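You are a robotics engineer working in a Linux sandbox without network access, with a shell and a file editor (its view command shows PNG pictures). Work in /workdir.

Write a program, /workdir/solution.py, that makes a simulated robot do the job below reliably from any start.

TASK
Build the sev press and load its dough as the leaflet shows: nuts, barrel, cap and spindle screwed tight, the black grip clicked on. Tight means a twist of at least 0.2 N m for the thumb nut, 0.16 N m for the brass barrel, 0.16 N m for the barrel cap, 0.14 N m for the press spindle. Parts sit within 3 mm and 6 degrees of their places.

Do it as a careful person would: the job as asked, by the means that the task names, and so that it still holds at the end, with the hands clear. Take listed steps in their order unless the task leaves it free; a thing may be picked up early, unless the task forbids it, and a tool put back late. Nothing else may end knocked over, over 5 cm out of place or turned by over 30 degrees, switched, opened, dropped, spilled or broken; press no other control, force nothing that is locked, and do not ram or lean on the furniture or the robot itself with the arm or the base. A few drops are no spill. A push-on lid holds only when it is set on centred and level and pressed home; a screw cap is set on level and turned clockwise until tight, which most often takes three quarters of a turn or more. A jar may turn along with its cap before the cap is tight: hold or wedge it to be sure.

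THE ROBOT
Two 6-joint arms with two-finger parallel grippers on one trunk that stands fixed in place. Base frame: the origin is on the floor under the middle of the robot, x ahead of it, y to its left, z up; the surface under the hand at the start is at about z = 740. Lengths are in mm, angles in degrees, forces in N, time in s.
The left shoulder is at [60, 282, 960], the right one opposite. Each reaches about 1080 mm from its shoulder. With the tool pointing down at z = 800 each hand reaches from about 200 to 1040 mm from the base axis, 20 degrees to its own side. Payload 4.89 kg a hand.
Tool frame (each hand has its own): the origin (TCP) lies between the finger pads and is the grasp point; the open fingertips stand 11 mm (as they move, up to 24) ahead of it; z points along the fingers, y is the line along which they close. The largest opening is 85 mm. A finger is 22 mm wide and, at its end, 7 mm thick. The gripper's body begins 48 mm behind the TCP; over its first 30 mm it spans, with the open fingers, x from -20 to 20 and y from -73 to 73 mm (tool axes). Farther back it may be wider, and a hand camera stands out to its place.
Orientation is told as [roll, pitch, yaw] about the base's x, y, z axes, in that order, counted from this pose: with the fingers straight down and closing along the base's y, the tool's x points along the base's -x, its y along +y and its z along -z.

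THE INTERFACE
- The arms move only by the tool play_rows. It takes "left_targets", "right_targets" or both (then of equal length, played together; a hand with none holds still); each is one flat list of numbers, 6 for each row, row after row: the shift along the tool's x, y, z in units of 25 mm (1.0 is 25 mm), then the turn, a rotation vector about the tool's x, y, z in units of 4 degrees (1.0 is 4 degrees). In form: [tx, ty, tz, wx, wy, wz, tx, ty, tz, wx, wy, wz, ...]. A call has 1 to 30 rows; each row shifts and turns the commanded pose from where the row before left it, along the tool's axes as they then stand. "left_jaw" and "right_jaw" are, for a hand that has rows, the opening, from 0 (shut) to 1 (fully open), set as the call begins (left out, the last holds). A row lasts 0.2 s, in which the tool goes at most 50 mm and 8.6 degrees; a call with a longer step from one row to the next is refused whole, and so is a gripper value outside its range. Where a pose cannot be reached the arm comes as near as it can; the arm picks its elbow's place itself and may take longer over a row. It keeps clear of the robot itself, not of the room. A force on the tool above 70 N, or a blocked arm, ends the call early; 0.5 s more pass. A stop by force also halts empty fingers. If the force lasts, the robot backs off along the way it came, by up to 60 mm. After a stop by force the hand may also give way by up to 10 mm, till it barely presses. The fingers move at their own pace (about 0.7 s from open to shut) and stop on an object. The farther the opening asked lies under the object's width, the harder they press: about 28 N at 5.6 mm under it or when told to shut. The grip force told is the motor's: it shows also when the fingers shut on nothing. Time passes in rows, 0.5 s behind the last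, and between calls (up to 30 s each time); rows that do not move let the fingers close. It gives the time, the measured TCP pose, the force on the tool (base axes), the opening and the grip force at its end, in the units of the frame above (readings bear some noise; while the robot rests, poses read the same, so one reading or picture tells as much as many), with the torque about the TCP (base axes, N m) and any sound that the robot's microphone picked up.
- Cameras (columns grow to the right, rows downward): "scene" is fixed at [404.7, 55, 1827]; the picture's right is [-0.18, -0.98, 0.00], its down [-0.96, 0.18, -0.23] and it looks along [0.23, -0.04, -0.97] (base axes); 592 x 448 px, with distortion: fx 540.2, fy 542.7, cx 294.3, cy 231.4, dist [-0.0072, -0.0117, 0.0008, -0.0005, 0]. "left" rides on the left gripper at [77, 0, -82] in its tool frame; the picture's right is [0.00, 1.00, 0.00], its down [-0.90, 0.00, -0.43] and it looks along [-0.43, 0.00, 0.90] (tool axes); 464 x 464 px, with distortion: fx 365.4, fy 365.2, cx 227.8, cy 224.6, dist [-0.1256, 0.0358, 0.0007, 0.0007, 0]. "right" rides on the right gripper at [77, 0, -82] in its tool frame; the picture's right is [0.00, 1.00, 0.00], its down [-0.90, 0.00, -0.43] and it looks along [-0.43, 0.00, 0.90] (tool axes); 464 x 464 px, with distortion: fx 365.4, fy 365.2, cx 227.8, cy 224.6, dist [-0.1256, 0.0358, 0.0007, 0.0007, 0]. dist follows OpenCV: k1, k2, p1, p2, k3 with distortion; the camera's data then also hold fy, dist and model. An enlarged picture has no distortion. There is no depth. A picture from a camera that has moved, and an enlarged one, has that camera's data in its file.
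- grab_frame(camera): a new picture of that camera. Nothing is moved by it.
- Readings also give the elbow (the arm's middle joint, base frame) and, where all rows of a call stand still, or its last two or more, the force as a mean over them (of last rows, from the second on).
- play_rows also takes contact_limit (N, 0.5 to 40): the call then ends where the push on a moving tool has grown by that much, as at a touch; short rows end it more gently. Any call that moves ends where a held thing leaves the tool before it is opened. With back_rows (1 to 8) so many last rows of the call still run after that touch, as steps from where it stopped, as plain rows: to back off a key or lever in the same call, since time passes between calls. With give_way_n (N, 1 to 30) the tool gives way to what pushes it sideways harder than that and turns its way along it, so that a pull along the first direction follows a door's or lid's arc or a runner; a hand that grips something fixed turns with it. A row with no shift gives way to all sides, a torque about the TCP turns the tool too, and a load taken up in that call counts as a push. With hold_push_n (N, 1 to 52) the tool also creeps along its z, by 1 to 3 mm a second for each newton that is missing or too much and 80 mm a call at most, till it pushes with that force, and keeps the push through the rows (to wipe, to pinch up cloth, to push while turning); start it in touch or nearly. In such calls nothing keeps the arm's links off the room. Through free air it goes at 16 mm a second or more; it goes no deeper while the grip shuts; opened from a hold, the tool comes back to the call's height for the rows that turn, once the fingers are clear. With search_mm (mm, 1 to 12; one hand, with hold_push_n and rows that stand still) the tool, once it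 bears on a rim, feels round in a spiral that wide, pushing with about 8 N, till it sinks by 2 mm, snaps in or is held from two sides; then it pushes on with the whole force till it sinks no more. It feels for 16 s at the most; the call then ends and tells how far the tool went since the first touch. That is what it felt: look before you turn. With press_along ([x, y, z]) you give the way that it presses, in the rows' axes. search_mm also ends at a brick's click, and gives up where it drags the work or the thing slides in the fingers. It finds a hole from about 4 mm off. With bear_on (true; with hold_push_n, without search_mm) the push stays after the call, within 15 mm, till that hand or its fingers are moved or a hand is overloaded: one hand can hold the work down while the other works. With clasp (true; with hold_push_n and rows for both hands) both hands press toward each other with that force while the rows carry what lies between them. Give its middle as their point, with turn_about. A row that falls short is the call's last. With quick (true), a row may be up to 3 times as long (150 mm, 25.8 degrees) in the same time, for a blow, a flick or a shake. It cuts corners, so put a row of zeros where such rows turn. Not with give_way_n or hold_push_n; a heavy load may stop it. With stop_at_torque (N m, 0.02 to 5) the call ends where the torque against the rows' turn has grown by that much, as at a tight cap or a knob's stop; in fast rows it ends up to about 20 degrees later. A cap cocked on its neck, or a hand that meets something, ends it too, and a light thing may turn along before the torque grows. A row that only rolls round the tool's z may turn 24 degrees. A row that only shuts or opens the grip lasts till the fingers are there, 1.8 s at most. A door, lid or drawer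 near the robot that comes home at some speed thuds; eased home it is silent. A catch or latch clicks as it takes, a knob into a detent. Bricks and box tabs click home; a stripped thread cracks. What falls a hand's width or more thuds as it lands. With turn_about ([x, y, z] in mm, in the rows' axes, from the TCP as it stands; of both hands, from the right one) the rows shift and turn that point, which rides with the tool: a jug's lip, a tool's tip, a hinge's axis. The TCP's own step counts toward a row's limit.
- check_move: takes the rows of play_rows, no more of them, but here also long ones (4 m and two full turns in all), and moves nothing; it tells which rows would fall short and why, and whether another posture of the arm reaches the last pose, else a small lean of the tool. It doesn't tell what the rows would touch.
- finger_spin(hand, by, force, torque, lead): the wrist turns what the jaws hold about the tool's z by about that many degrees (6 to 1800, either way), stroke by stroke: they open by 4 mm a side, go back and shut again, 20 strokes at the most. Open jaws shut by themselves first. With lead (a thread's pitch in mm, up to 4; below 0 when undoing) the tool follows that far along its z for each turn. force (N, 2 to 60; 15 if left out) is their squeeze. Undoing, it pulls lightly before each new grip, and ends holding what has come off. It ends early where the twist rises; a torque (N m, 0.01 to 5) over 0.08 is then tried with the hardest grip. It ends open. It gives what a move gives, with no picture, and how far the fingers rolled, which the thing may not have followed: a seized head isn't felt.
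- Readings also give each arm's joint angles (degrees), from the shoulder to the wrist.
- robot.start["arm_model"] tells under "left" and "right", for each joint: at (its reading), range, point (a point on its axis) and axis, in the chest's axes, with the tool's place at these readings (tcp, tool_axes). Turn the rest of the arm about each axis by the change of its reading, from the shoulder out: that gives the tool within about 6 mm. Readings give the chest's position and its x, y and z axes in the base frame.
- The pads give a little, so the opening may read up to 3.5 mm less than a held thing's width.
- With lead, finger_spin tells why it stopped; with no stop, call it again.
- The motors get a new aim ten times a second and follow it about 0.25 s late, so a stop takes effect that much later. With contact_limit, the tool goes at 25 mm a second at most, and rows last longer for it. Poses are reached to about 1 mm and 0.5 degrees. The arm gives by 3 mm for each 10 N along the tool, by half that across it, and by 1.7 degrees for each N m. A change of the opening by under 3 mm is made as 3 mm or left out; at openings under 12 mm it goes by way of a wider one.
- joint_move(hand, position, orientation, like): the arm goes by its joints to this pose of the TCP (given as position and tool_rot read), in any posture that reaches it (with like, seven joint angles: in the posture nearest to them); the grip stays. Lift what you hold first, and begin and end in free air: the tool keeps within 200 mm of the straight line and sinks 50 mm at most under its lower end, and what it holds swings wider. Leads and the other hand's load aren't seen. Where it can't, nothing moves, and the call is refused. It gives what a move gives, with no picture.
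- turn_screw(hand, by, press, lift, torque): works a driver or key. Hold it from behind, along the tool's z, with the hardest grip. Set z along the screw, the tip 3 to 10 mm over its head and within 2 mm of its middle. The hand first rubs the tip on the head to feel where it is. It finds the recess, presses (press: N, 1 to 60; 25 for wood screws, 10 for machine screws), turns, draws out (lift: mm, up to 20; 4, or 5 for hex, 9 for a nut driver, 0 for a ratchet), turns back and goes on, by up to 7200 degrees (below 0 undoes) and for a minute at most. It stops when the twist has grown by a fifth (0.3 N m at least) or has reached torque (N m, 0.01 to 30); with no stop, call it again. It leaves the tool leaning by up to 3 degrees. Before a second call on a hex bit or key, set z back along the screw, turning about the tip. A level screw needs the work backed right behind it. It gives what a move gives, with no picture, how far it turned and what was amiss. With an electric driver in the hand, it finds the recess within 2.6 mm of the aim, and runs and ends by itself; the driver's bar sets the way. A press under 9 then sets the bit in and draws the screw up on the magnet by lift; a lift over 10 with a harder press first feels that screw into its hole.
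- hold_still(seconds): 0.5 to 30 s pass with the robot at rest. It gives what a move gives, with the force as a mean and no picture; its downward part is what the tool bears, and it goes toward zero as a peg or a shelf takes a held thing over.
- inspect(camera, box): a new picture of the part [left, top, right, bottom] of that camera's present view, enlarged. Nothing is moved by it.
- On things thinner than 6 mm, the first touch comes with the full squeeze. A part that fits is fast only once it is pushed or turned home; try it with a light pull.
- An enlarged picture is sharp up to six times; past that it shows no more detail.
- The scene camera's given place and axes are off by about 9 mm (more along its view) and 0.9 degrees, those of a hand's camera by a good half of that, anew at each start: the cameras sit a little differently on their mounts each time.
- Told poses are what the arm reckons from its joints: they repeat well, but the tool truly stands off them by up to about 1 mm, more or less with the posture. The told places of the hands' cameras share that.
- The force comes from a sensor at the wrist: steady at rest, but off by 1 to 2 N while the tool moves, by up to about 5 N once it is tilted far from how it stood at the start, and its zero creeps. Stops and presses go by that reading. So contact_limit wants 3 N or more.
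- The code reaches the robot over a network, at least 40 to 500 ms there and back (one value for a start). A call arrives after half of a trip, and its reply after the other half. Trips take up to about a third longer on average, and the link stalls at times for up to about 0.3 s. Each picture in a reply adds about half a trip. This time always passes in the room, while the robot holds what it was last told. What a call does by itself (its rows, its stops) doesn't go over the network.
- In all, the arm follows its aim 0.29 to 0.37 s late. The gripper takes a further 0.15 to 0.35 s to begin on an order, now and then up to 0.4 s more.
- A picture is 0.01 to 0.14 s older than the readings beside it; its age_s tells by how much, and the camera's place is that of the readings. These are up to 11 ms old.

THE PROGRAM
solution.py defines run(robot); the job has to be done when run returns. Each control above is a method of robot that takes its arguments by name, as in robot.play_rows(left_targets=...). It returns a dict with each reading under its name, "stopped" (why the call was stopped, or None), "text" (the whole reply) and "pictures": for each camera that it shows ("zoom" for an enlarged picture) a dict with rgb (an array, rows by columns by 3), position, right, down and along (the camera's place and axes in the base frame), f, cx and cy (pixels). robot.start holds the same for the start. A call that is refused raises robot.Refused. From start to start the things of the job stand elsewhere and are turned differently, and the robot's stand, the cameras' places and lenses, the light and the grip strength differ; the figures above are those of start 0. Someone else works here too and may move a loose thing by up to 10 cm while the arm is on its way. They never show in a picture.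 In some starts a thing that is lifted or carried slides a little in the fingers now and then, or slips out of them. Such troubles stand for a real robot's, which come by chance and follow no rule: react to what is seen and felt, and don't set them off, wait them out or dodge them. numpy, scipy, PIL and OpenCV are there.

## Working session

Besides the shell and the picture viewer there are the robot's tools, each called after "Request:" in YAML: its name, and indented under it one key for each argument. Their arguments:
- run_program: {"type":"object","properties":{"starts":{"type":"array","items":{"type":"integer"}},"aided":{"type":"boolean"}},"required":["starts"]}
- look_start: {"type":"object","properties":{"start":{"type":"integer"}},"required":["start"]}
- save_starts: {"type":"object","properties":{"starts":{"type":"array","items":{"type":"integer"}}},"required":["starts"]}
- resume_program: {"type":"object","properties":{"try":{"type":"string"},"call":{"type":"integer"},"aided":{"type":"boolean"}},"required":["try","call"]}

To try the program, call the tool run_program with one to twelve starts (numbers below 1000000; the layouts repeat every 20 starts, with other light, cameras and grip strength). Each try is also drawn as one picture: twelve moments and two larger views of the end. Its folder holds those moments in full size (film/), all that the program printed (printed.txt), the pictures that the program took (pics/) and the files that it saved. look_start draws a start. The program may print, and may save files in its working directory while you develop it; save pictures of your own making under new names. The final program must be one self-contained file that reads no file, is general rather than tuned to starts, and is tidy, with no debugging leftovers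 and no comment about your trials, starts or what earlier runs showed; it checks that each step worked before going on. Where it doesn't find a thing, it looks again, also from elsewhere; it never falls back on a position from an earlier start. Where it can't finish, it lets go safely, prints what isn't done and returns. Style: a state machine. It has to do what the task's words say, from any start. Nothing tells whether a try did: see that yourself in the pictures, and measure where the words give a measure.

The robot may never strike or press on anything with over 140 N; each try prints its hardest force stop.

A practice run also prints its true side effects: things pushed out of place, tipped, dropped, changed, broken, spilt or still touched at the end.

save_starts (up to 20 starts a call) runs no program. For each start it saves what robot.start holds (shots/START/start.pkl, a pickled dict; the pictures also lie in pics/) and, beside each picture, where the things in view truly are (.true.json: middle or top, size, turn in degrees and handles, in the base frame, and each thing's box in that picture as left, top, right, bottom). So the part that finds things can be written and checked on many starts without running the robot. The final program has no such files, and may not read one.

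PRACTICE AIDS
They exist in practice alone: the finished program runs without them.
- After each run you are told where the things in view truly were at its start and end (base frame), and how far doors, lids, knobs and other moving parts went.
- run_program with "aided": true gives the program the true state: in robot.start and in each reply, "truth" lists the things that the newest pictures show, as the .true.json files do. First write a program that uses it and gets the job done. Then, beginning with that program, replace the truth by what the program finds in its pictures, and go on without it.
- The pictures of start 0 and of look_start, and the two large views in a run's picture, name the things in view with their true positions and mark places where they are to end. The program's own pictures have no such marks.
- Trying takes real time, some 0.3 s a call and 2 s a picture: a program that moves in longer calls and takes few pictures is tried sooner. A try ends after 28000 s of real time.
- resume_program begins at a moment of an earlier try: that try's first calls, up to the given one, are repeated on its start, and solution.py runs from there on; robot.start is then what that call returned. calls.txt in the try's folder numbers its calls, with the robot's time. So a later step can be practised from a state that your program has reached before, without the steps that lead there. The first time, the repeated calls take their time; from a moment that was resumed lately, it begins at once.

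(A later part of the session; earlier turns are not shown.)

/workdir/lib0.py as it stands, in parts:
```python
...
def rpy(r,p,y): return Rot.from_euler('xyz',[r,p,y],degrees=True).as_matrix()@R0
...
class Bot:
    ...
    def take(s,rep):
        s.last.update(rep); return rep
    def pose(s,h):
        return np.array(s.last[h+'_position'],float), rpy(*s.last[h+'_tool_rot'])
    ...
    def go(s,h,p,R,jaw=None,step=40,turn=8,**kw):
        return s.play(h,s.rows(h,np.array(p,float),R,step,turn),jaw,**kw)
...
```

```bash
cd /workdir; cut -c1-600 runs/004_start9/printed.txt | head -60; cat runs/004_start9/calls.txt | head -12; ls runs/004_start9/pics | head -20
```

```text
t: 1.8
left_position: [517.9, 214.3, 1083.2]
left_tool_rot: [0.0, 0.0, 0.0]
left_ft_force: [0.2, 0.0, -0.1]
left_ft_torque: [-0.01, 0.03, 0.0]
left_gripper_width: 85.1
left_gripper_force: 0.1
left_joint angles: [8.7, -0.5, 0.0, 99.3, 98.8, 90.0, 8.7]
left_elbow: [55.0, 414.0, 1384.8]
right_position: [449.9, -99.9, 900.4]
right_tool_rot: [0.0, -0.1, 0.0]
right_ft_force: [0.0, -0.2, 0.2]
right_ft_torque: [0.05, 0.0, 0.0]
right_gripper_width: 85.1
right_gripper_force: 0.1
right_joint angles: [24.0, 10.0, 0.0, 117.1, 127.1, 90.1, 24.0]
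right_elbow: [124.1, -384.1, 1379.1]
right joints allow a turn about the tool's z of: [150.0, -200.0]
chest position: [-0.1, -0.0, 959.9]
chest axes: [[1.0, 0.0, 0.0], [0.0, 1.0, 0.0], [0.0, 0.0, 1.0]]
dict_keys(['stopped', 'text', 't', 'left_position', 'left_tool_rot', 'left_ft_force', 'left_ft_torque', 'left_gripper_width', 'left_gripper_force', 'left_joint angles', 'left_elbow', 'right_position', 'right_tool_rot', 'right_ft_force', 'right_ft_torque', 'right_gripper_width', 'right_gripper_force', 'right_joint angles', 'right_elbow', "right joints allow a turn about the tool's z of", 'chest position', 'chest axes', 'truth', 'pictures']) dict_keys([]) 2.833223342895508
[{'name': 'press base', 'centre': [718.0, 82.0, 774.0], 'size': [160.0, 160.0, 68.0], 'yaw': -93.0, 'tilt': 0, 'foot_top_z': [740.0, 808.0]}, {'name': 'catch dish', 'centre': [765.0, 260.0, 761.0], 'size': [74.0, 74.0, 24.0], 'yaw': -90.0, 'tilt': 0, 'foot_top_z': [749.0, 773.0]}, {'name': 'leg sleeve', 'centre': [673.0, 255.0, 770.0], 'size': [18.0, 18.0, 42.0], 'yaw': 138.0, 'tilt': 0, 'foot_top_z': [749.0, 791.0]}, {'name': 'leg sleeve', 'centre': [642.0, 464.0, 770.0], 'size': [18.0, 18.0, 42.0], 'yaw': -36.0, 'tilt': 0, 'foot_top_z': [749.0, 791.0]}, {'name': 'leg sleeve', 'centre': [646.
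up t 3.3 [449.8, -49.1, 774.5] [-0.1, 0.0, 0.0] F [0.1, 0.0, 0.7] T [0.01, 0.0, 0.0] w 85.1 0.0 None
touch 85 t 6.8 [449.4, -50.6, 750.8] [0.0, 0.0, 0.0] F [0.1, 0.4, 1.3] T [-0.06, 0.02, 0.01] w 85.1 0.4 stopped in row 14 (right hand): the force on the tool changed by as much as was asked; the commanded pose now lies on the row's line, as far along as the tool got
still 85 t 7.9 [449.4, -50.6, 750.8] [0.0, 0.0, 0.0] F [0.2, 0.1, 0.7] T [-0.02, 0.02, 0.01] w 85.1 0.1 None
10.291561126708984
up t 9.6 [450.5, -50.4, 774.9] [0.0, 0.0, 0.0] F [0.4, 0.0, -0.1] T [0.0, 0.04, -0.02] w 70.4 0.0 None
touch 70 t 12.5 [450.3, -50.6, 756.2] [0.0, 0.0, 0.0] F [0.1, 0.2, 1.1] T [-0.02, -0.03, 0.01] w 70.4 0.2 stopped in row 12 (right hand): the force on the tool changed by as much as was asked; the commanded pose now lies on the row's line, as far along as the tool got
still 70 t 13.6 [450.3, -50.5, 756.2] [0.0, 0.0, 0.0] F [-0.1, 0.0, 0.3] T [0.0, -0.01, 0.01] w 70.4 0.1 None
9.208322286605835
up t 15.3 [450.2, -50.4, 775.1] [0.0, 0.0, 0.0] F [-0.2, 0.2, -0.4] T [-0.01, -0.03, -0.02] w 55.3 0.1 None
touch 55 t 17.9 [450.1, -50.5, 760.1] [0.0, 0.0, 0.0] F [0.3, 0.7, 1.0] T [-0.04, 0.02, 0.01] w 55.3 0.4 stopped in row 10 (right hand): the force on the tool changed by as much as was asked; the commanded pose now lies on the row's line, as far along as the tool got
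still 55 t 19.1 [450.1, -50.5, 760.1] [0.0, 0.0, 0.0] F [0.0, 0.5, 0.2] T [-0.05, -0.01, 0.0] w 55.3 0.1 None
8.899136543273926
up t 20.7 [449.8, -49.1, 774.8] [0.0, 0.0, 0.0] F [0.2, 0.3, 0.2] T [-0.03, 0.01, -0.01] w 40.3 0.1 None
touch 40 t 23.0 [450.0, -49.4, 762.1] [0.0, 0.0, 0.0] F [0.1, -0.1, 1.0] T [-0.01, -0.01, 0.01] w 40.3 0.1 stopped in row 8 (right hand): the force on the tool changed by as much as was asked; the commanded pose now lies on the row's line, as far along as the tool got
still 40 t 24.1 [450.0, -49.3, 762.1] [0.0, 0.0, 0.0] F [-0.2, 0.2, 0.8] T [-0.04, -0.03, 0.01] w 40.3 0.2 None
8.776551485061646
up t 25.7 [449.9, -51.0, 775.3] [0.0, 0.0, 0.0] F [0.0, -0.1, -0.1] T [0.01, -0.01, -0.02] w 26.5 0.0 None
touch 26 t 28.0 [450.4, -50.2, 764.0] [0.0, 0.0, 0.0] F [0.4, -0.2, 1.5] T [0.03, 0.06, 0.01] w 26.5 0.1 stopped in row 8 (right hand): the force on the tool changed by as much as was asked; the commanded pose now lies on the row's line, as far along as the tool got
still 26 t 29.1 [450.4, -50.2, 764.0] [0.0, 0.0, 0.0] F [0.5, 0.1, 0.7] T [-0.01, 0.07, 0.01] w 26.5 0.1 None
8.393630504608154
up t 30.8 [449.4, -49.6, 775.0] [0.0, 0.0, 0.0] F [-0.1, 0.1, 0.2] T [-0.01, -0.01, -0.02] w 15.1 0.1 None
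touch 15 t 33.0 [449.3, -49.8, 764.1] [0.0, 0.1, 0.0] F [0.4, -0.3, 1.3] T [0.04, 0.04, 0.0] w 15.1 0.1 stopped in row 8 (right hand): the force on the tool changed by as much as was asked; the commanded pose now lies on the row's line, as far along as the tool got
still 15 t 34.1 [449.3, -49.8, 764.1] [0.0, 0.1, 0.0] F [0.0, 0.0, 0.9] T [0.0, 0.0, 0.0] w 15.1 0.0 None
8.333608388900757
up t 35.7 [450.0, -50.1, 774.9] [0.0, 0.0, 0.0] F [-0.1, 0.3, -0.1] T [-0.02, -0.01, -0.02] w 0.0 16.8 None
touch 0 t 37.9 [449.7, -50.1, 763.9] [0.0, 0.0, 0.0] F [-0.2, 0.0, 1.5] T [0.03, -0.03, 0.01] w 0.0 17.4 stopped in row 8 (right hand): the force on the tool changed by as much as was asked; the commanded pose now lies on the row's line, as far along as the tool got
still 0 t 39.0 [449.7, -50.1, 763.9] [0.0, 0.1, 0.0] F [-0.3, 0.0, 1.1] T [0.0, -0.05, 0.0] w 0.0 17.6 None
9.329206943511963
t: 39.0
left_position: [517.9, 214.3, 1083.3]
left_tool_rot: [0.0, 0.0, 0.0]
left_ft_force: [-0.4, 0.4, -0.3]
left_mean force: [-0.35, 0.26, -0.14]
left_ft_torque: [-0.05, -0.06, -0.01]
left_gripper_width: 85.1
left_gripper_force: 0.1
left_joint angles: [8.7, -0.5, 0.0, 99.3, 98.8, 90.0, 8.7]
left_elbow: [55.0, 414.0, 1384.8]
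1 1.8 s play_rows
2 3.3 s play_rows
3 6.8 s play_rows
4 7.9 s hold_still
5 9.6 s play_rows
6 12.5 s play_rows
7 13.6 s hold_still
8 15.3 s play_rows
9 17.9 s play_rows
10 19.1 s hold_still
11 20.7 s play_rows
12 23.0 s play_rows
000_left.json
000_left.png
000_right.json
000_right.png
000_scene.json
000_scene.png
031_right.json
031_right.png
032_zoom.json
032_zoom.png
```

```bash
cd /workdir && python3 - <<'E'
import pickle,numpy as np
from PIL import Image
ims=[pickle.load(open(f'/workdir/shots/{s}/start.pkl','rb'))['pictures']['left' if s%2 else 'right']['rgb'] for s in range(20)]
im=np.vstack([np.hstack(ims[i*5:i*5+5]) for i in range(4)])
Image.fromarray(im).resize((1800,1440),Image.LANCZOS).save('/workdir/v/a.png')
for s in range(20):
    d=pickle.load(open(f'/workdir/shots/{s}/start.pkl','rb'))
    for h in ('left','right'):
        p=d['pictures'][h]
        from lib0 import rpy
        R=rpy(*d[h+'_tool_rot'])
        if h=='left': print(s,p['rgb'].shape,p['f'],p['fy'],p['cx'],p['cy'],p['dist'],np.round(R.T@(p['position']-d[h+'_position']),1),np.round(R.T@p['along'],3))
E
```

```text
0 (464, 464, 3) 365.4 365.2 227.8 224.6 [-0.1256  0.0358  0.0007  0.0007  0.    ] [ 77.    0.5 -80.5] [-0.429  0.001  0.903]
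1 (464, 464, 3) 365.4 365.2 227.8 224.6 [-0.1256  0.0358  0.0007  0.0007  0.    ] [ 77.   -0.2 -81. ] [-0.43  -0.001  0.903]
2 (464, 464, 3) 365.4 365.2 227.8 224.6 [-0.1256  0.0358  0.0007  0.0007  0.    ] [ 76.4  -0.4 -80.6] [-0.429 -0.     0.903]
3 (464, 464, 3) 365.4 365.2 227.8 224.6 [-0.1256  0.0358  0.0007  0.0007  0.    ] [ 76.6   0.7 -80.5] [-0.43  -0.001  0.903]
4 (464, 464, 3) 365.4 365.2 227.8 224.6 [-0.1256  0.0358  0.0007  0.0007  0.    ] [ 77.6  -0.2 -80.5] [-0.431 -0.001  0.902]
5 (464, 464, 3) 365.4 365.2 227.8 224.6 [-0.1256  0.0358  0.0007  0.0007  0.    ] [ 77.3   0.6 -80.5] [-0.429 -0.002  0.903]
6 (464, 464, 3) 365.4 365.2 227.8 224.6 [-0.1256  0.0358  0.0007  0.0007  0.    ] [ 76.5   0.5 -80.6] [-0.43   0.001  0.903]
7 (464, 464, 3) 365.4 365.2 227.8 224.6 [-0.1256  0.0358  0.0007  0.0007  0.    ] [ 77.2  -0.2 -81. ] [-0.43  -0.001  0.903]
8 (464, 464, 3) 365.4 365.2 227.8 224.6 [-0.1256  0.0358  0.0007  0.0007  0.    ] [ 77.4   0.1 -80.5] [-0.431 -0.     0.902]
9 (464, 464, 3) 365.4 365.2 227.8 224.6 [-0.1256  0.0358  0.0007  0.0007  0.    ] [ 76.7  -0.5 -80.7] [-0.43   0.     0.903]
10 (464, 464, 3) 365.4 365.2 227.8 224.6 [-0.1256  0.0358  0.0007  0.0007  0.    ] [ 76.6  -0.6 -80.8] [-0.429  0.001  0.903]
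11 (464, 464, 3) 365.4 365.2 227.8 224.6 [-0.1256  0.0358  0.0007  0.0007  0.    ] [ 77.4  -0.2 -81. ] [-0.43  -0.     0.903]
12 (464, 464, 3) 365.4 365.2 227.8 224.6 [-0.1256  0.0358  0.0007  0.0007  0.    ] [ 76.8  -0.2 -80.6] [-0.43  -0.001  0.903]
13 (464, 464, 3) 365.4 365.2 227.8 224.6 [-0.1256  0.0358  0.0007  0.0007  0.    ] [ 76.7   0.2 -80.9] [-0.431  0.002  0.903]
14 (464, 464, 3) 365.4 365.2 227.8 224.6 [-0.1256  0.0358  0.0007  0.0007  0.    ] [ 77.4   0.2 -80.5] [-0.43  -0.001  0.903]
15 (464, 464, 3) 365.4 365.2 227.8 224.6 [-0.1256  0.0358  0.0007  0.0007  0.    ] [ 76.9   0.4 -80.6] [-0.431  0.001  0.902]
16 (464, 464, 3) 365.4 365.2 227.8 224.6 [-0.1256  0.0358  0.0007  0.0007  0.    ] [ 76.4  -0.1 -80.6] [-0.431 -0.002  0.903]
17 (464, 464, 3) 365.4 365.2 227.8 224.6 [-0.1256  0.0358  0.0007  0.0007  0.    ] [ 76.4   0.3 -80.5] [-0.43   0.002  0.903]
18 (464, 464, 3) 365.4 365.2 227.8 224.6 [-0.1256  0.0358  0.0007  0.0007  0.    ] [ 76.4   0.4 -80.9] [-0.43  -0.     0.903]
19 (464, 464, 3) 365.4 365.2 227.8 224.6 [-0.1256  0.0358  0.0007  0.0007  0.    ] [ 77.3  -0.7 -80.4] [-0.43   0.     0.903]
```

View /workdir/v/a.png

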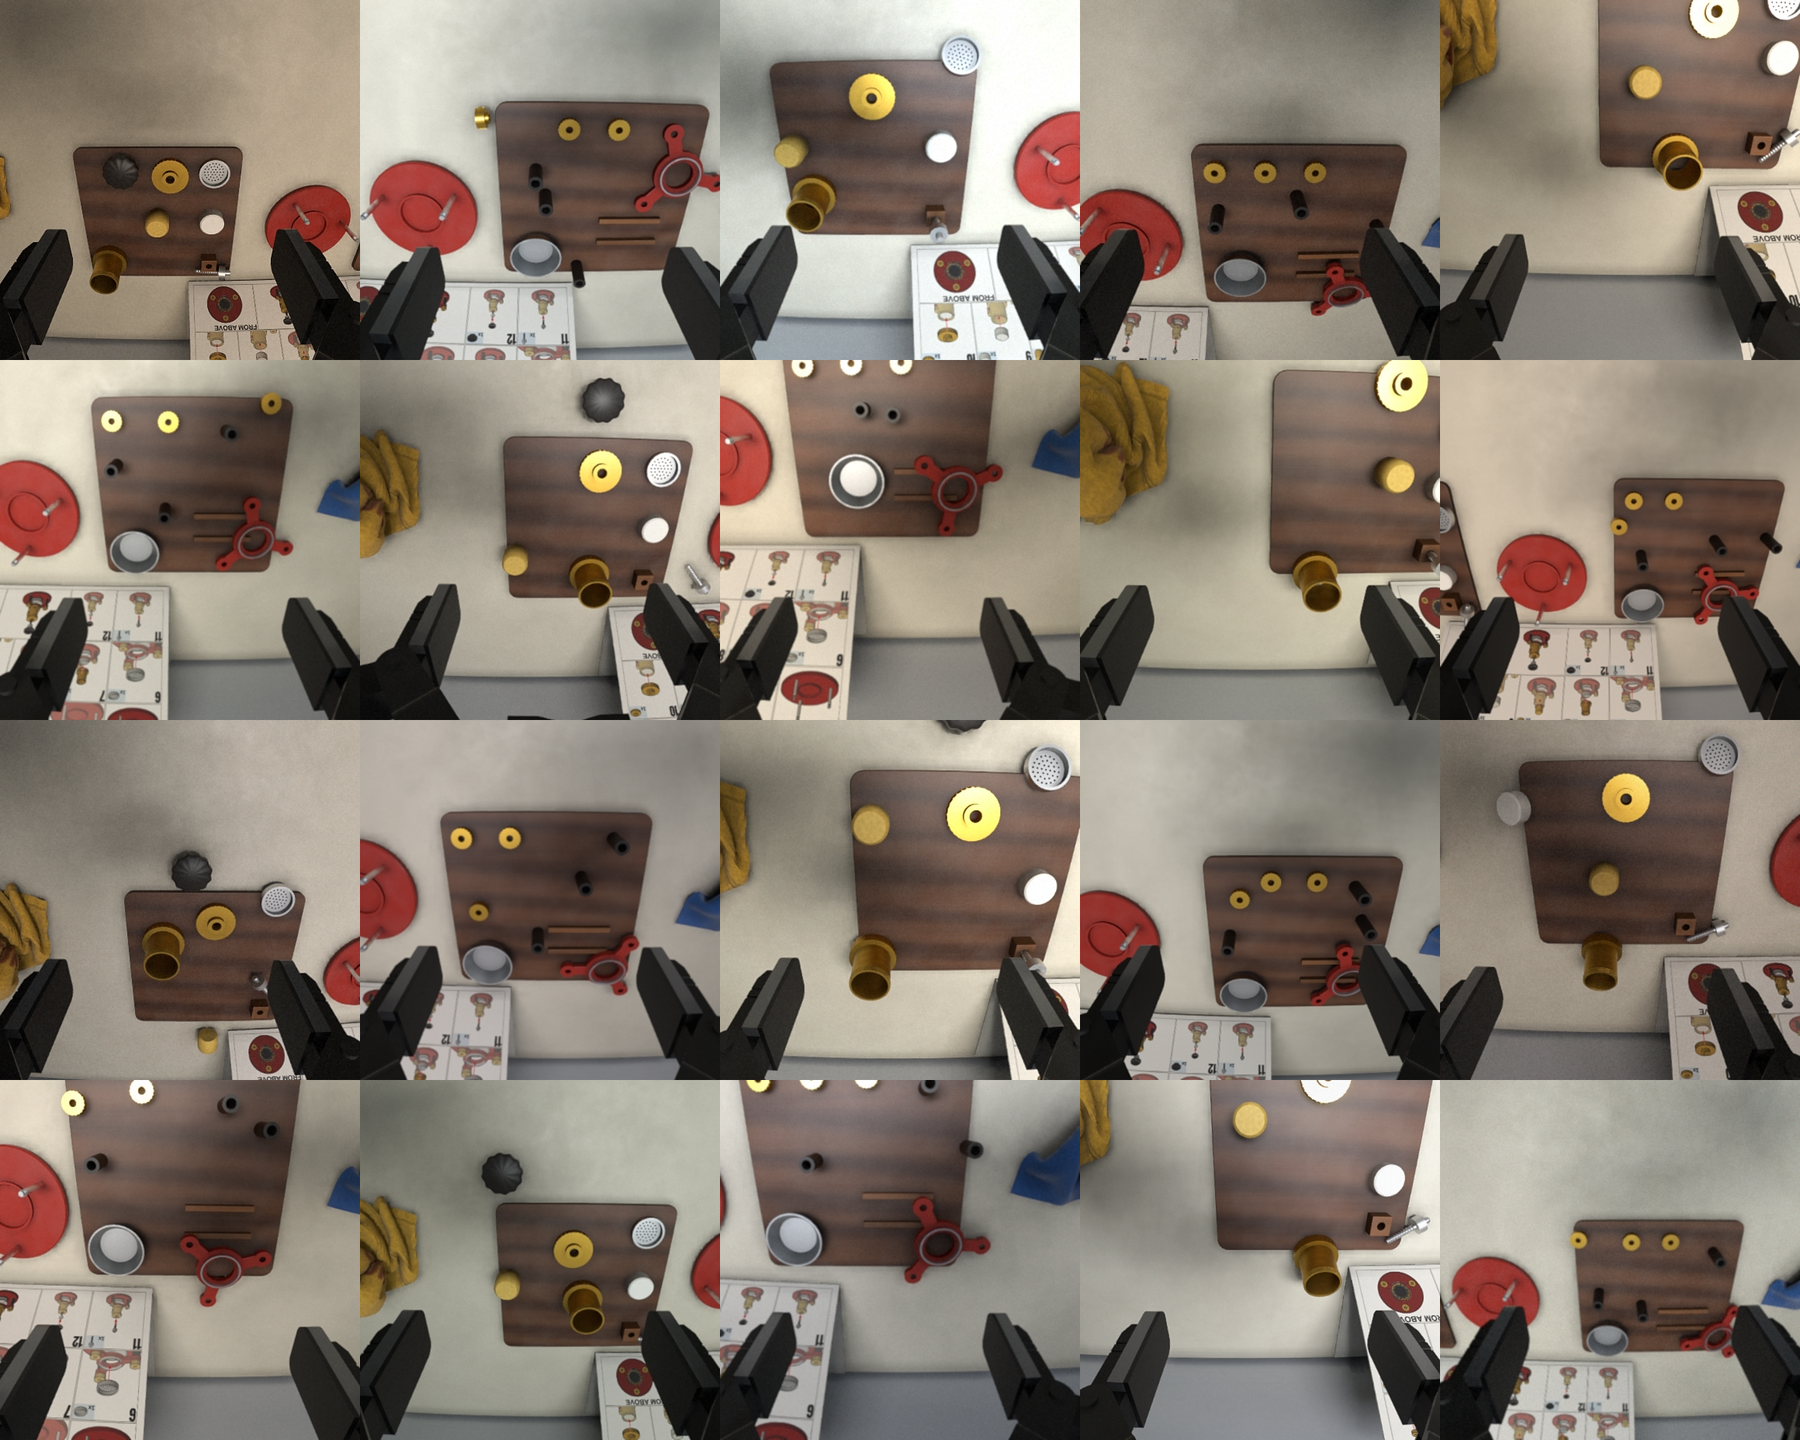

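```bash
cd /workdir && cat >> lib0.py <<'E'
CAM=np.array([77,0,-80.7]); ALONG=np.array([-0.43,0,0.903])
def view_pose(target,psi,theta,dist):
    R=rpy(0,25.46-theta,psi)
    return np.array(target,float)-R@ALONG*dist-R@CAM,R
def project(pic,P):
    d=np.atleast_2d(P)-pic['position']; z=d@pic['along']
    return np.c_[pic['f']*(d@pic['right'])/z+pic['cx'],pic['f']*(d@pic['down'])/z+pic['cy']]
E
cat lib0.py > solution.py; cat >> solution.py <<'E'
def run(robot):
    b=Bot(robot); D=[]
    T={}
    T=robot.start['truth']
    def shot(h,tag,half):
        if half is None: pic=robot.grab_frame(camera=h)['pictures'][h]
        else:
            half=min(half,224)
            pic=robot.inspect(camera=h,box=[int(228-half),int(225-half),int(228+half),int(225+half)])['pictures']['zoom']
        p,R=b.pose(h)
        D.append(dict(h=h,tag=tag,pic=pic,p=p,R=R,q=b.last[h+'_joint angles']))
    park={'left':[500,420,1050],'right':[500,-380,1050]}
    for h in park: b.go(h,park[h],rpy(0,0,0))
    base=[t for t in T if t['name']=='press base'][0]
    for h in ('left','right'):
        seen=set()
        for t in T:
            n=t['name']; c=np.array(t['centre'])
            if n!='press base' and (c[1]>base['centre'][1])!=(h=='left'): continue
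            if (n,t['tilt']>45) in seen: continue
            seen.add((n,t['tilt']>45))
            rad=np.linalg.norm([max(t['size'][:2]),t['size'][2]])/2
            dist=250 if n=='press base' else 210 if 'cradle' in n else 190
            views=[(-85,25),(0,55),(85,25),(0,5)]
            for psi,th in views:
                p,R=view_pose(c,psi,th,dist)
                b.go(h,p,R,step=45,turn=8.4)
                b.take(robot.hold_still(seconds=0.5))
                shot(h,(n,tuple(c),t['yaw'],t['tilt']),365*rad/dist*1.15+10)
            b.go(h,b.pose(h)[0]+[0,0,40],rpy(0,0,0))
        b.go(h,park[h],rpy(0,0,0))
    pickle.dump(D,open('data.pkl','wb'))
E
```

```text
(no output)
```

Request:
run_program:
  starts: [6,0]
  aided: true

```text
start 6: the program ran to its end; ended at 262 s after 186 calls; force stops 0; side effects: none; picture: runs/005_start6/film.png
truly, at the start (base frame, mm): press base middle [739.0, 143.0, 774.0], turned -18.0 degrees; catch dish middle [815.0, 310.0, 761.0], turned -90.0 degrees; leg sleeve middle [748.0, 562.0, 748.0], turned 1.0 degrees; leg sleeve middle [711.0, 390.0, 770.0], turned -10.0 degrees; leg sleeve middle [702.0, 513.0, 770.0], turned -75.0 degrees; three-armed cradle middle [795.0, 445.0, 764.0], turned -90.0 degrees; steel die middle [635.0, -45.0, 755.0], turned -90.0 degrees; dough roll middle [775.0, -256.0, 768.0], turned 59.0 degrees; white piston middle [725.0, -45.0, 760.0], turned -90.0 degrees; thumb nut middle [625.0, 290.0, 756.0], turned -90.0 degrees; thumb nut middle [625.0, 350.0, 756.0], turned -90.0 degrees; thumb nut middle [627.0, 476.0, 756.0], turned 118.0 degrees; brass barrel middle [809.0, -137.0, 782.0], turned -84.0 degrees; barrel cap middle [640.0, -135.0, 759.0],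 turned -90.0 degrees; press spindle middle [827.0, 60.0, 751.0], turned -61.0 degrees; black hand grip middle [547.0, -140.0, 753.0], turned -28.0 degrees
truly, at the end (base frame, mm): press base middle [739.0, 143.0, 774.0], turned -18.0 degrees; catch dish middle [815.0, 310.0, 761.0], turned -90.0 degrees; leg sleeve middle [748.0, 562.0, 748.0], turned 1.0 degrees; leg sleeve middle [711.0, 390.0, 770.0], turned -10.0 degrees; leg sleeve middle [702.0, 513.0, 770.0], turned -75.0 degrees; three-armed cradle middle [795.0, 445.0, 764.0], turned -90.0 degrees; steel die middle [635.0, -45.0, 755.0], turned -90.0 degrees; dough roll middle [775.0, -256.0, 768.0], turned 59.0 degrees; white piston middle [725.0, -45.0, 760.0], turned -90.0 degrees; thumb nut middle [625.0, 290.0, 756.0], turned -90.0 degrees; thumb nut middle [625.0, 350.0, 756.0], turned -90.0 degrees; thumb nut middle [627.0, 476.0, 756.0], turned 118.0 degrees; brass barrel middle [809.0, -137.0, 782.0], turned -84.0 degrees; barrel cap middle [640.0, -135.0, 759.0], turned -90.0 degrees; press spindle middle [827.0, 60.0, 751.0], turned -61.0 degrees; black hand grip middle [547.0, -140.0, 753.0], turned -28.0 degrees

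start 0: the program ran to its end; ended at 353 s after 186 calls; force stops 0; side effects: none; picture: runs/005_start0/film.png
truly, at the start (base frame, mm): press base middle [744.0, 36.0, 774.0], turned -112.0 degrees; catch dish middle [752.0, 244.0, 761.0], turned 102.0 degrees; leg sleeve middle [673.0, 207.0, 770.0], turned -170.0 degrees; leg sleeve middle [630.0, 314.0, 770.0], turned 122.0 degrees; leg sleeve middle [666.0, 318.0, 770.0], turned 6.0 degrees; three-armed cradle middle [806.0, 393.0, 763.0], turned -150.0 degrees; steel die middle [635.0, -145.0, 755.0], turned -90.0 degrees; dough roll middle [721.0, -237.0, 768.0], turned 71.0 degrees; white piston middle [725.0, -145.0, 760.0], turned -90.0 degrees; thumb nut middle [625.0, 190.0, 756.0], turned -90.0 degrees; thumb nut middle [625.0, 250.0, 756.0], turned -90.0 degrees; thumb nut middle [581.0, 402.0, 752.0], turned 87.0 degrees; brass barrel middle [818.0, -330.0, 782.0], turned -13.0 degrees; barrel cap middle [640.0, -215.0, 759.0], turned -172.0 degrees; press spindle middle [842.0, -136.0, 760.0], turned -86.0 degrees; black hand grip middle [628.0, -291.0, 762.0], turned 83.0 degrees
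truly, at the end (base frame, mm): press base middle [744.0, 36.0, 774.0], turned -112.0 degrees; catch dish middle [752.0, 244.0, 761.0], turned 102.0 degrees; leg sleeve middle [673.0, 207.0, 770.0], turned -170.0 degrees; leg sleeve middle [630.0, 314.0, 770.0], turned 122.0 degrees; leg sleeve middle [666.0, 318.0, 770.0], turned 6.0 degrees; three-armed cradle middle [806.0, 393.0, 763.0], turned -150.0 degrees; steel die middle [635.0, -145.0, 755.0], turned -90.0 degrees; dough roll middle [721.0, -237.0, 768.0], turned 71.0 degrees; white piston middle [725.0, -145.0, 760.0], turned -90.0 degrees; thumb nut middle [625.0, 190.0, 756.0], turned -90.0 degrees; thumb nut middle [625.0, 250.0, 756.0], turned -90.0 degrees; thumb nut middle [581.0, 402.0, 752.0], turned 87.0 degrees; brass barrel middle [818.0, -330.0, 782.0], turned -13.0 degrees; barrel cap middle [640.0, -215.0, 759.0], turned -172.0 degrees; press spindle middle [842.0, -136.0, 760.0], turned -86.0 degrees; black hand grip middle [628.0, -291.0, 762.0], turned 83.0 degrees
```

```bash
cd /workdir; ls runs runs/005_start6
```

```text
runs:
002_start1
003_start18
003_start9
004_start9
005_start0
005_start6

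runs/005_start6:
calls.txt
data.pkl
film
film.png
pics
printed.txt
solution.py
```

```bash
cd /workdir && stat -c '%y %n' runs/005_start*/pics/000_left.png runs/005_start*/film.png runs/005_start*/data.pkl; python3 - <<'E'
import pickle,numpy as np
from PIL import Image
D=pickle.load(open('runs/005_start6/data.pkl','rb'))
for i,d in enumerate(D):
    p=d['pic'];R=d['R']
    if i%4==0 or i<4: print(i,d['h'],d['tag'][0],p['rgb'].shape,np.round(R.T@(p['position']-d['p']),2),np.round(R.T@p['along'],4),p['f'],p['cx'],p['cy'],np.round(d['q']))
def m(idx,out):
    ims=[D[i]['pic']['rgb'] for i in idx]
    im=np.vstack([np.hstack(ims[i*4:i*4+4]) for i in range(len(ims)//4)])
    Image.fromarray(im).save(out)
m([0,1,8,9,12,13,16,17,18,19,20,21],'v/a.png')
m([28,29,36,37,40,41,44,45,48,49,50,51],'v/b.png')
E
```

```text
1970-01-01 00:00:00.000000000 +0000 runs/005_start0/pics/000_left.png
1970-01-01 00:00:00.000000000 +0000 runs/005_start6/pics/000_left.png
1970-01-01 00:00:00.000000000 +0000 runs/005_start0/film.png
1970-01-01 00:00:00.000000000 +0000 runs/005_start6/film.png
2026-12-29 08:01:16.181545480 +0000 runs/005_start0/data.pkl
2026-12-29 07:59:28.801550303 +0000 runs/005_start6/data.pkl
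0 left press base (464, 464, 3) [ 77.15   0.36 -80.46] [-0.4294 -0.001   0.9031] 520.4 232.7 232.4 [ 10.  35.   0.  77. 112.  90. -76.]
1 left press base (464, 464, 3) [ 77.11   0.27 -80.42] [-0.4292  0.0015  0.9032] 520.4 232.7 232.4 [ 16.  25.   0. 115. 168.  98.  14.]
2 left press base (464, 464, 3) [ 76.38  -0.29 -80.47] [-0.4302  0.0014  0.9026] 520.4 232.7 232.4 [ 14.  38.   0.  72. 110.  90.  99.]
3 left press base (464, 464, 3) [ 76.31   0.41 -81.01] [-4.302e-01  5.000e-04  9.027e-01] 520.4 232.7 232.4 [10. 52.  0. 43. 75. 86.  9.]
4 left catch dish (464, 464, 3) [ 77.25   0.48 -80.56] [-0.4292 -0.0014  0.9032] 871.9 232.9 232.3 [ -2.  44.   0.  71. 115.  90. -87.]
8 left leg sleeve (464, 464, 3) [ 77.11   0.27 -80.93] [-4.296e-01 -8.000e-04  9.031e-01] 1389.6 233.1 232.5 [ -23.   38.    0.   85.  124.   90. -108.]
12 left leg sleeve (464, 464, 3) [ 77.08   0.55 -80.63] [-0.4294 -0.001   0.9031] 1389.6 233.1 232.5 [ -9.  30.   0.  94. 125.  91. -94.]
16 left three-armed cradle (464, 464, 3) [ 77.37   0.17 -80.86] [-4.296e-01 -2.000e-04  9.030e-01] 585.2 232.7 232.3 [-13.  40.   0.  77. 116.  90. -98.]
20 left thumb nut (464, 464, 3) [ 77.03   0.4  -80.66] [-0.4291  0.      0.9032] 1939.9 233.6 232.4 [ -1.  24.   0. 108. 132.  90. -86.]
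24 right press base (464, 464, 3) [ 77.19   0.37 -81.7 ] [-4.300e-01 -1.000e-04  9.028e-01] 520.4 232.7 232.4 [ 32.  70.   0.  11.  82.  89. 118.]
28 right steel die (464, 464, 3) [ 76.95   0.39 -81.67] [-4.290e-01 -5.000e-04  9.033e-01] 1283.3 233.0 232.4 [ 22.  36.   0.  88. 124.  89. 107.]
32 right dough roll (464, 464, 3) [ 77.08   1.01 -81.7 ] [-4.301e-01 -4.000e-04  9.028e-01] 1190.7 233.0 232.4 [  2.  40.   0.  78. 118.  89.  87.]
36 right white piston (464, 464, 3) [ 76.9    0.92 -81.87] [-4.288e-01 -6.000e-04  9.034e-01] 1366.9 233.1 232.4 [ 20.  45.   0.  71. 116.  90. 104.]
40 right brass barrel (464, 464, 3) [ 76.99   0.91 -82.03] [-4.290e-01 -6.000e-04  9.032e-01] 742.0 232.7 232.4 [ 11.  49.   0.  60. 109.  90.  96.]
44 right barrel cap (464, 464, 3) [ 76.99   0.79 -82.3 ] [-0.4295 -0.0011  0.9031] 1080.6 233.0 232.3 [ 14.  31.   0.  96. 127.  90.  99.]
48 right press spindle (464, 464, 3) [ 77.     1.13 -81.73] [-4.301e-01 -5.000e-04  9.028e-01] 921.6 233.0 232.4 [ 24.  72.   0.  19.  91.  90. 109.]
52 right black hand grip (464, 464, 3) [ 77.18   0.99 -81.86] [-4.290e-01 -9.000e-04  9.033e-01] 1066.9 233.0 232.3 [ 16.  22.   0. 111. 133.  90. 102.]
```

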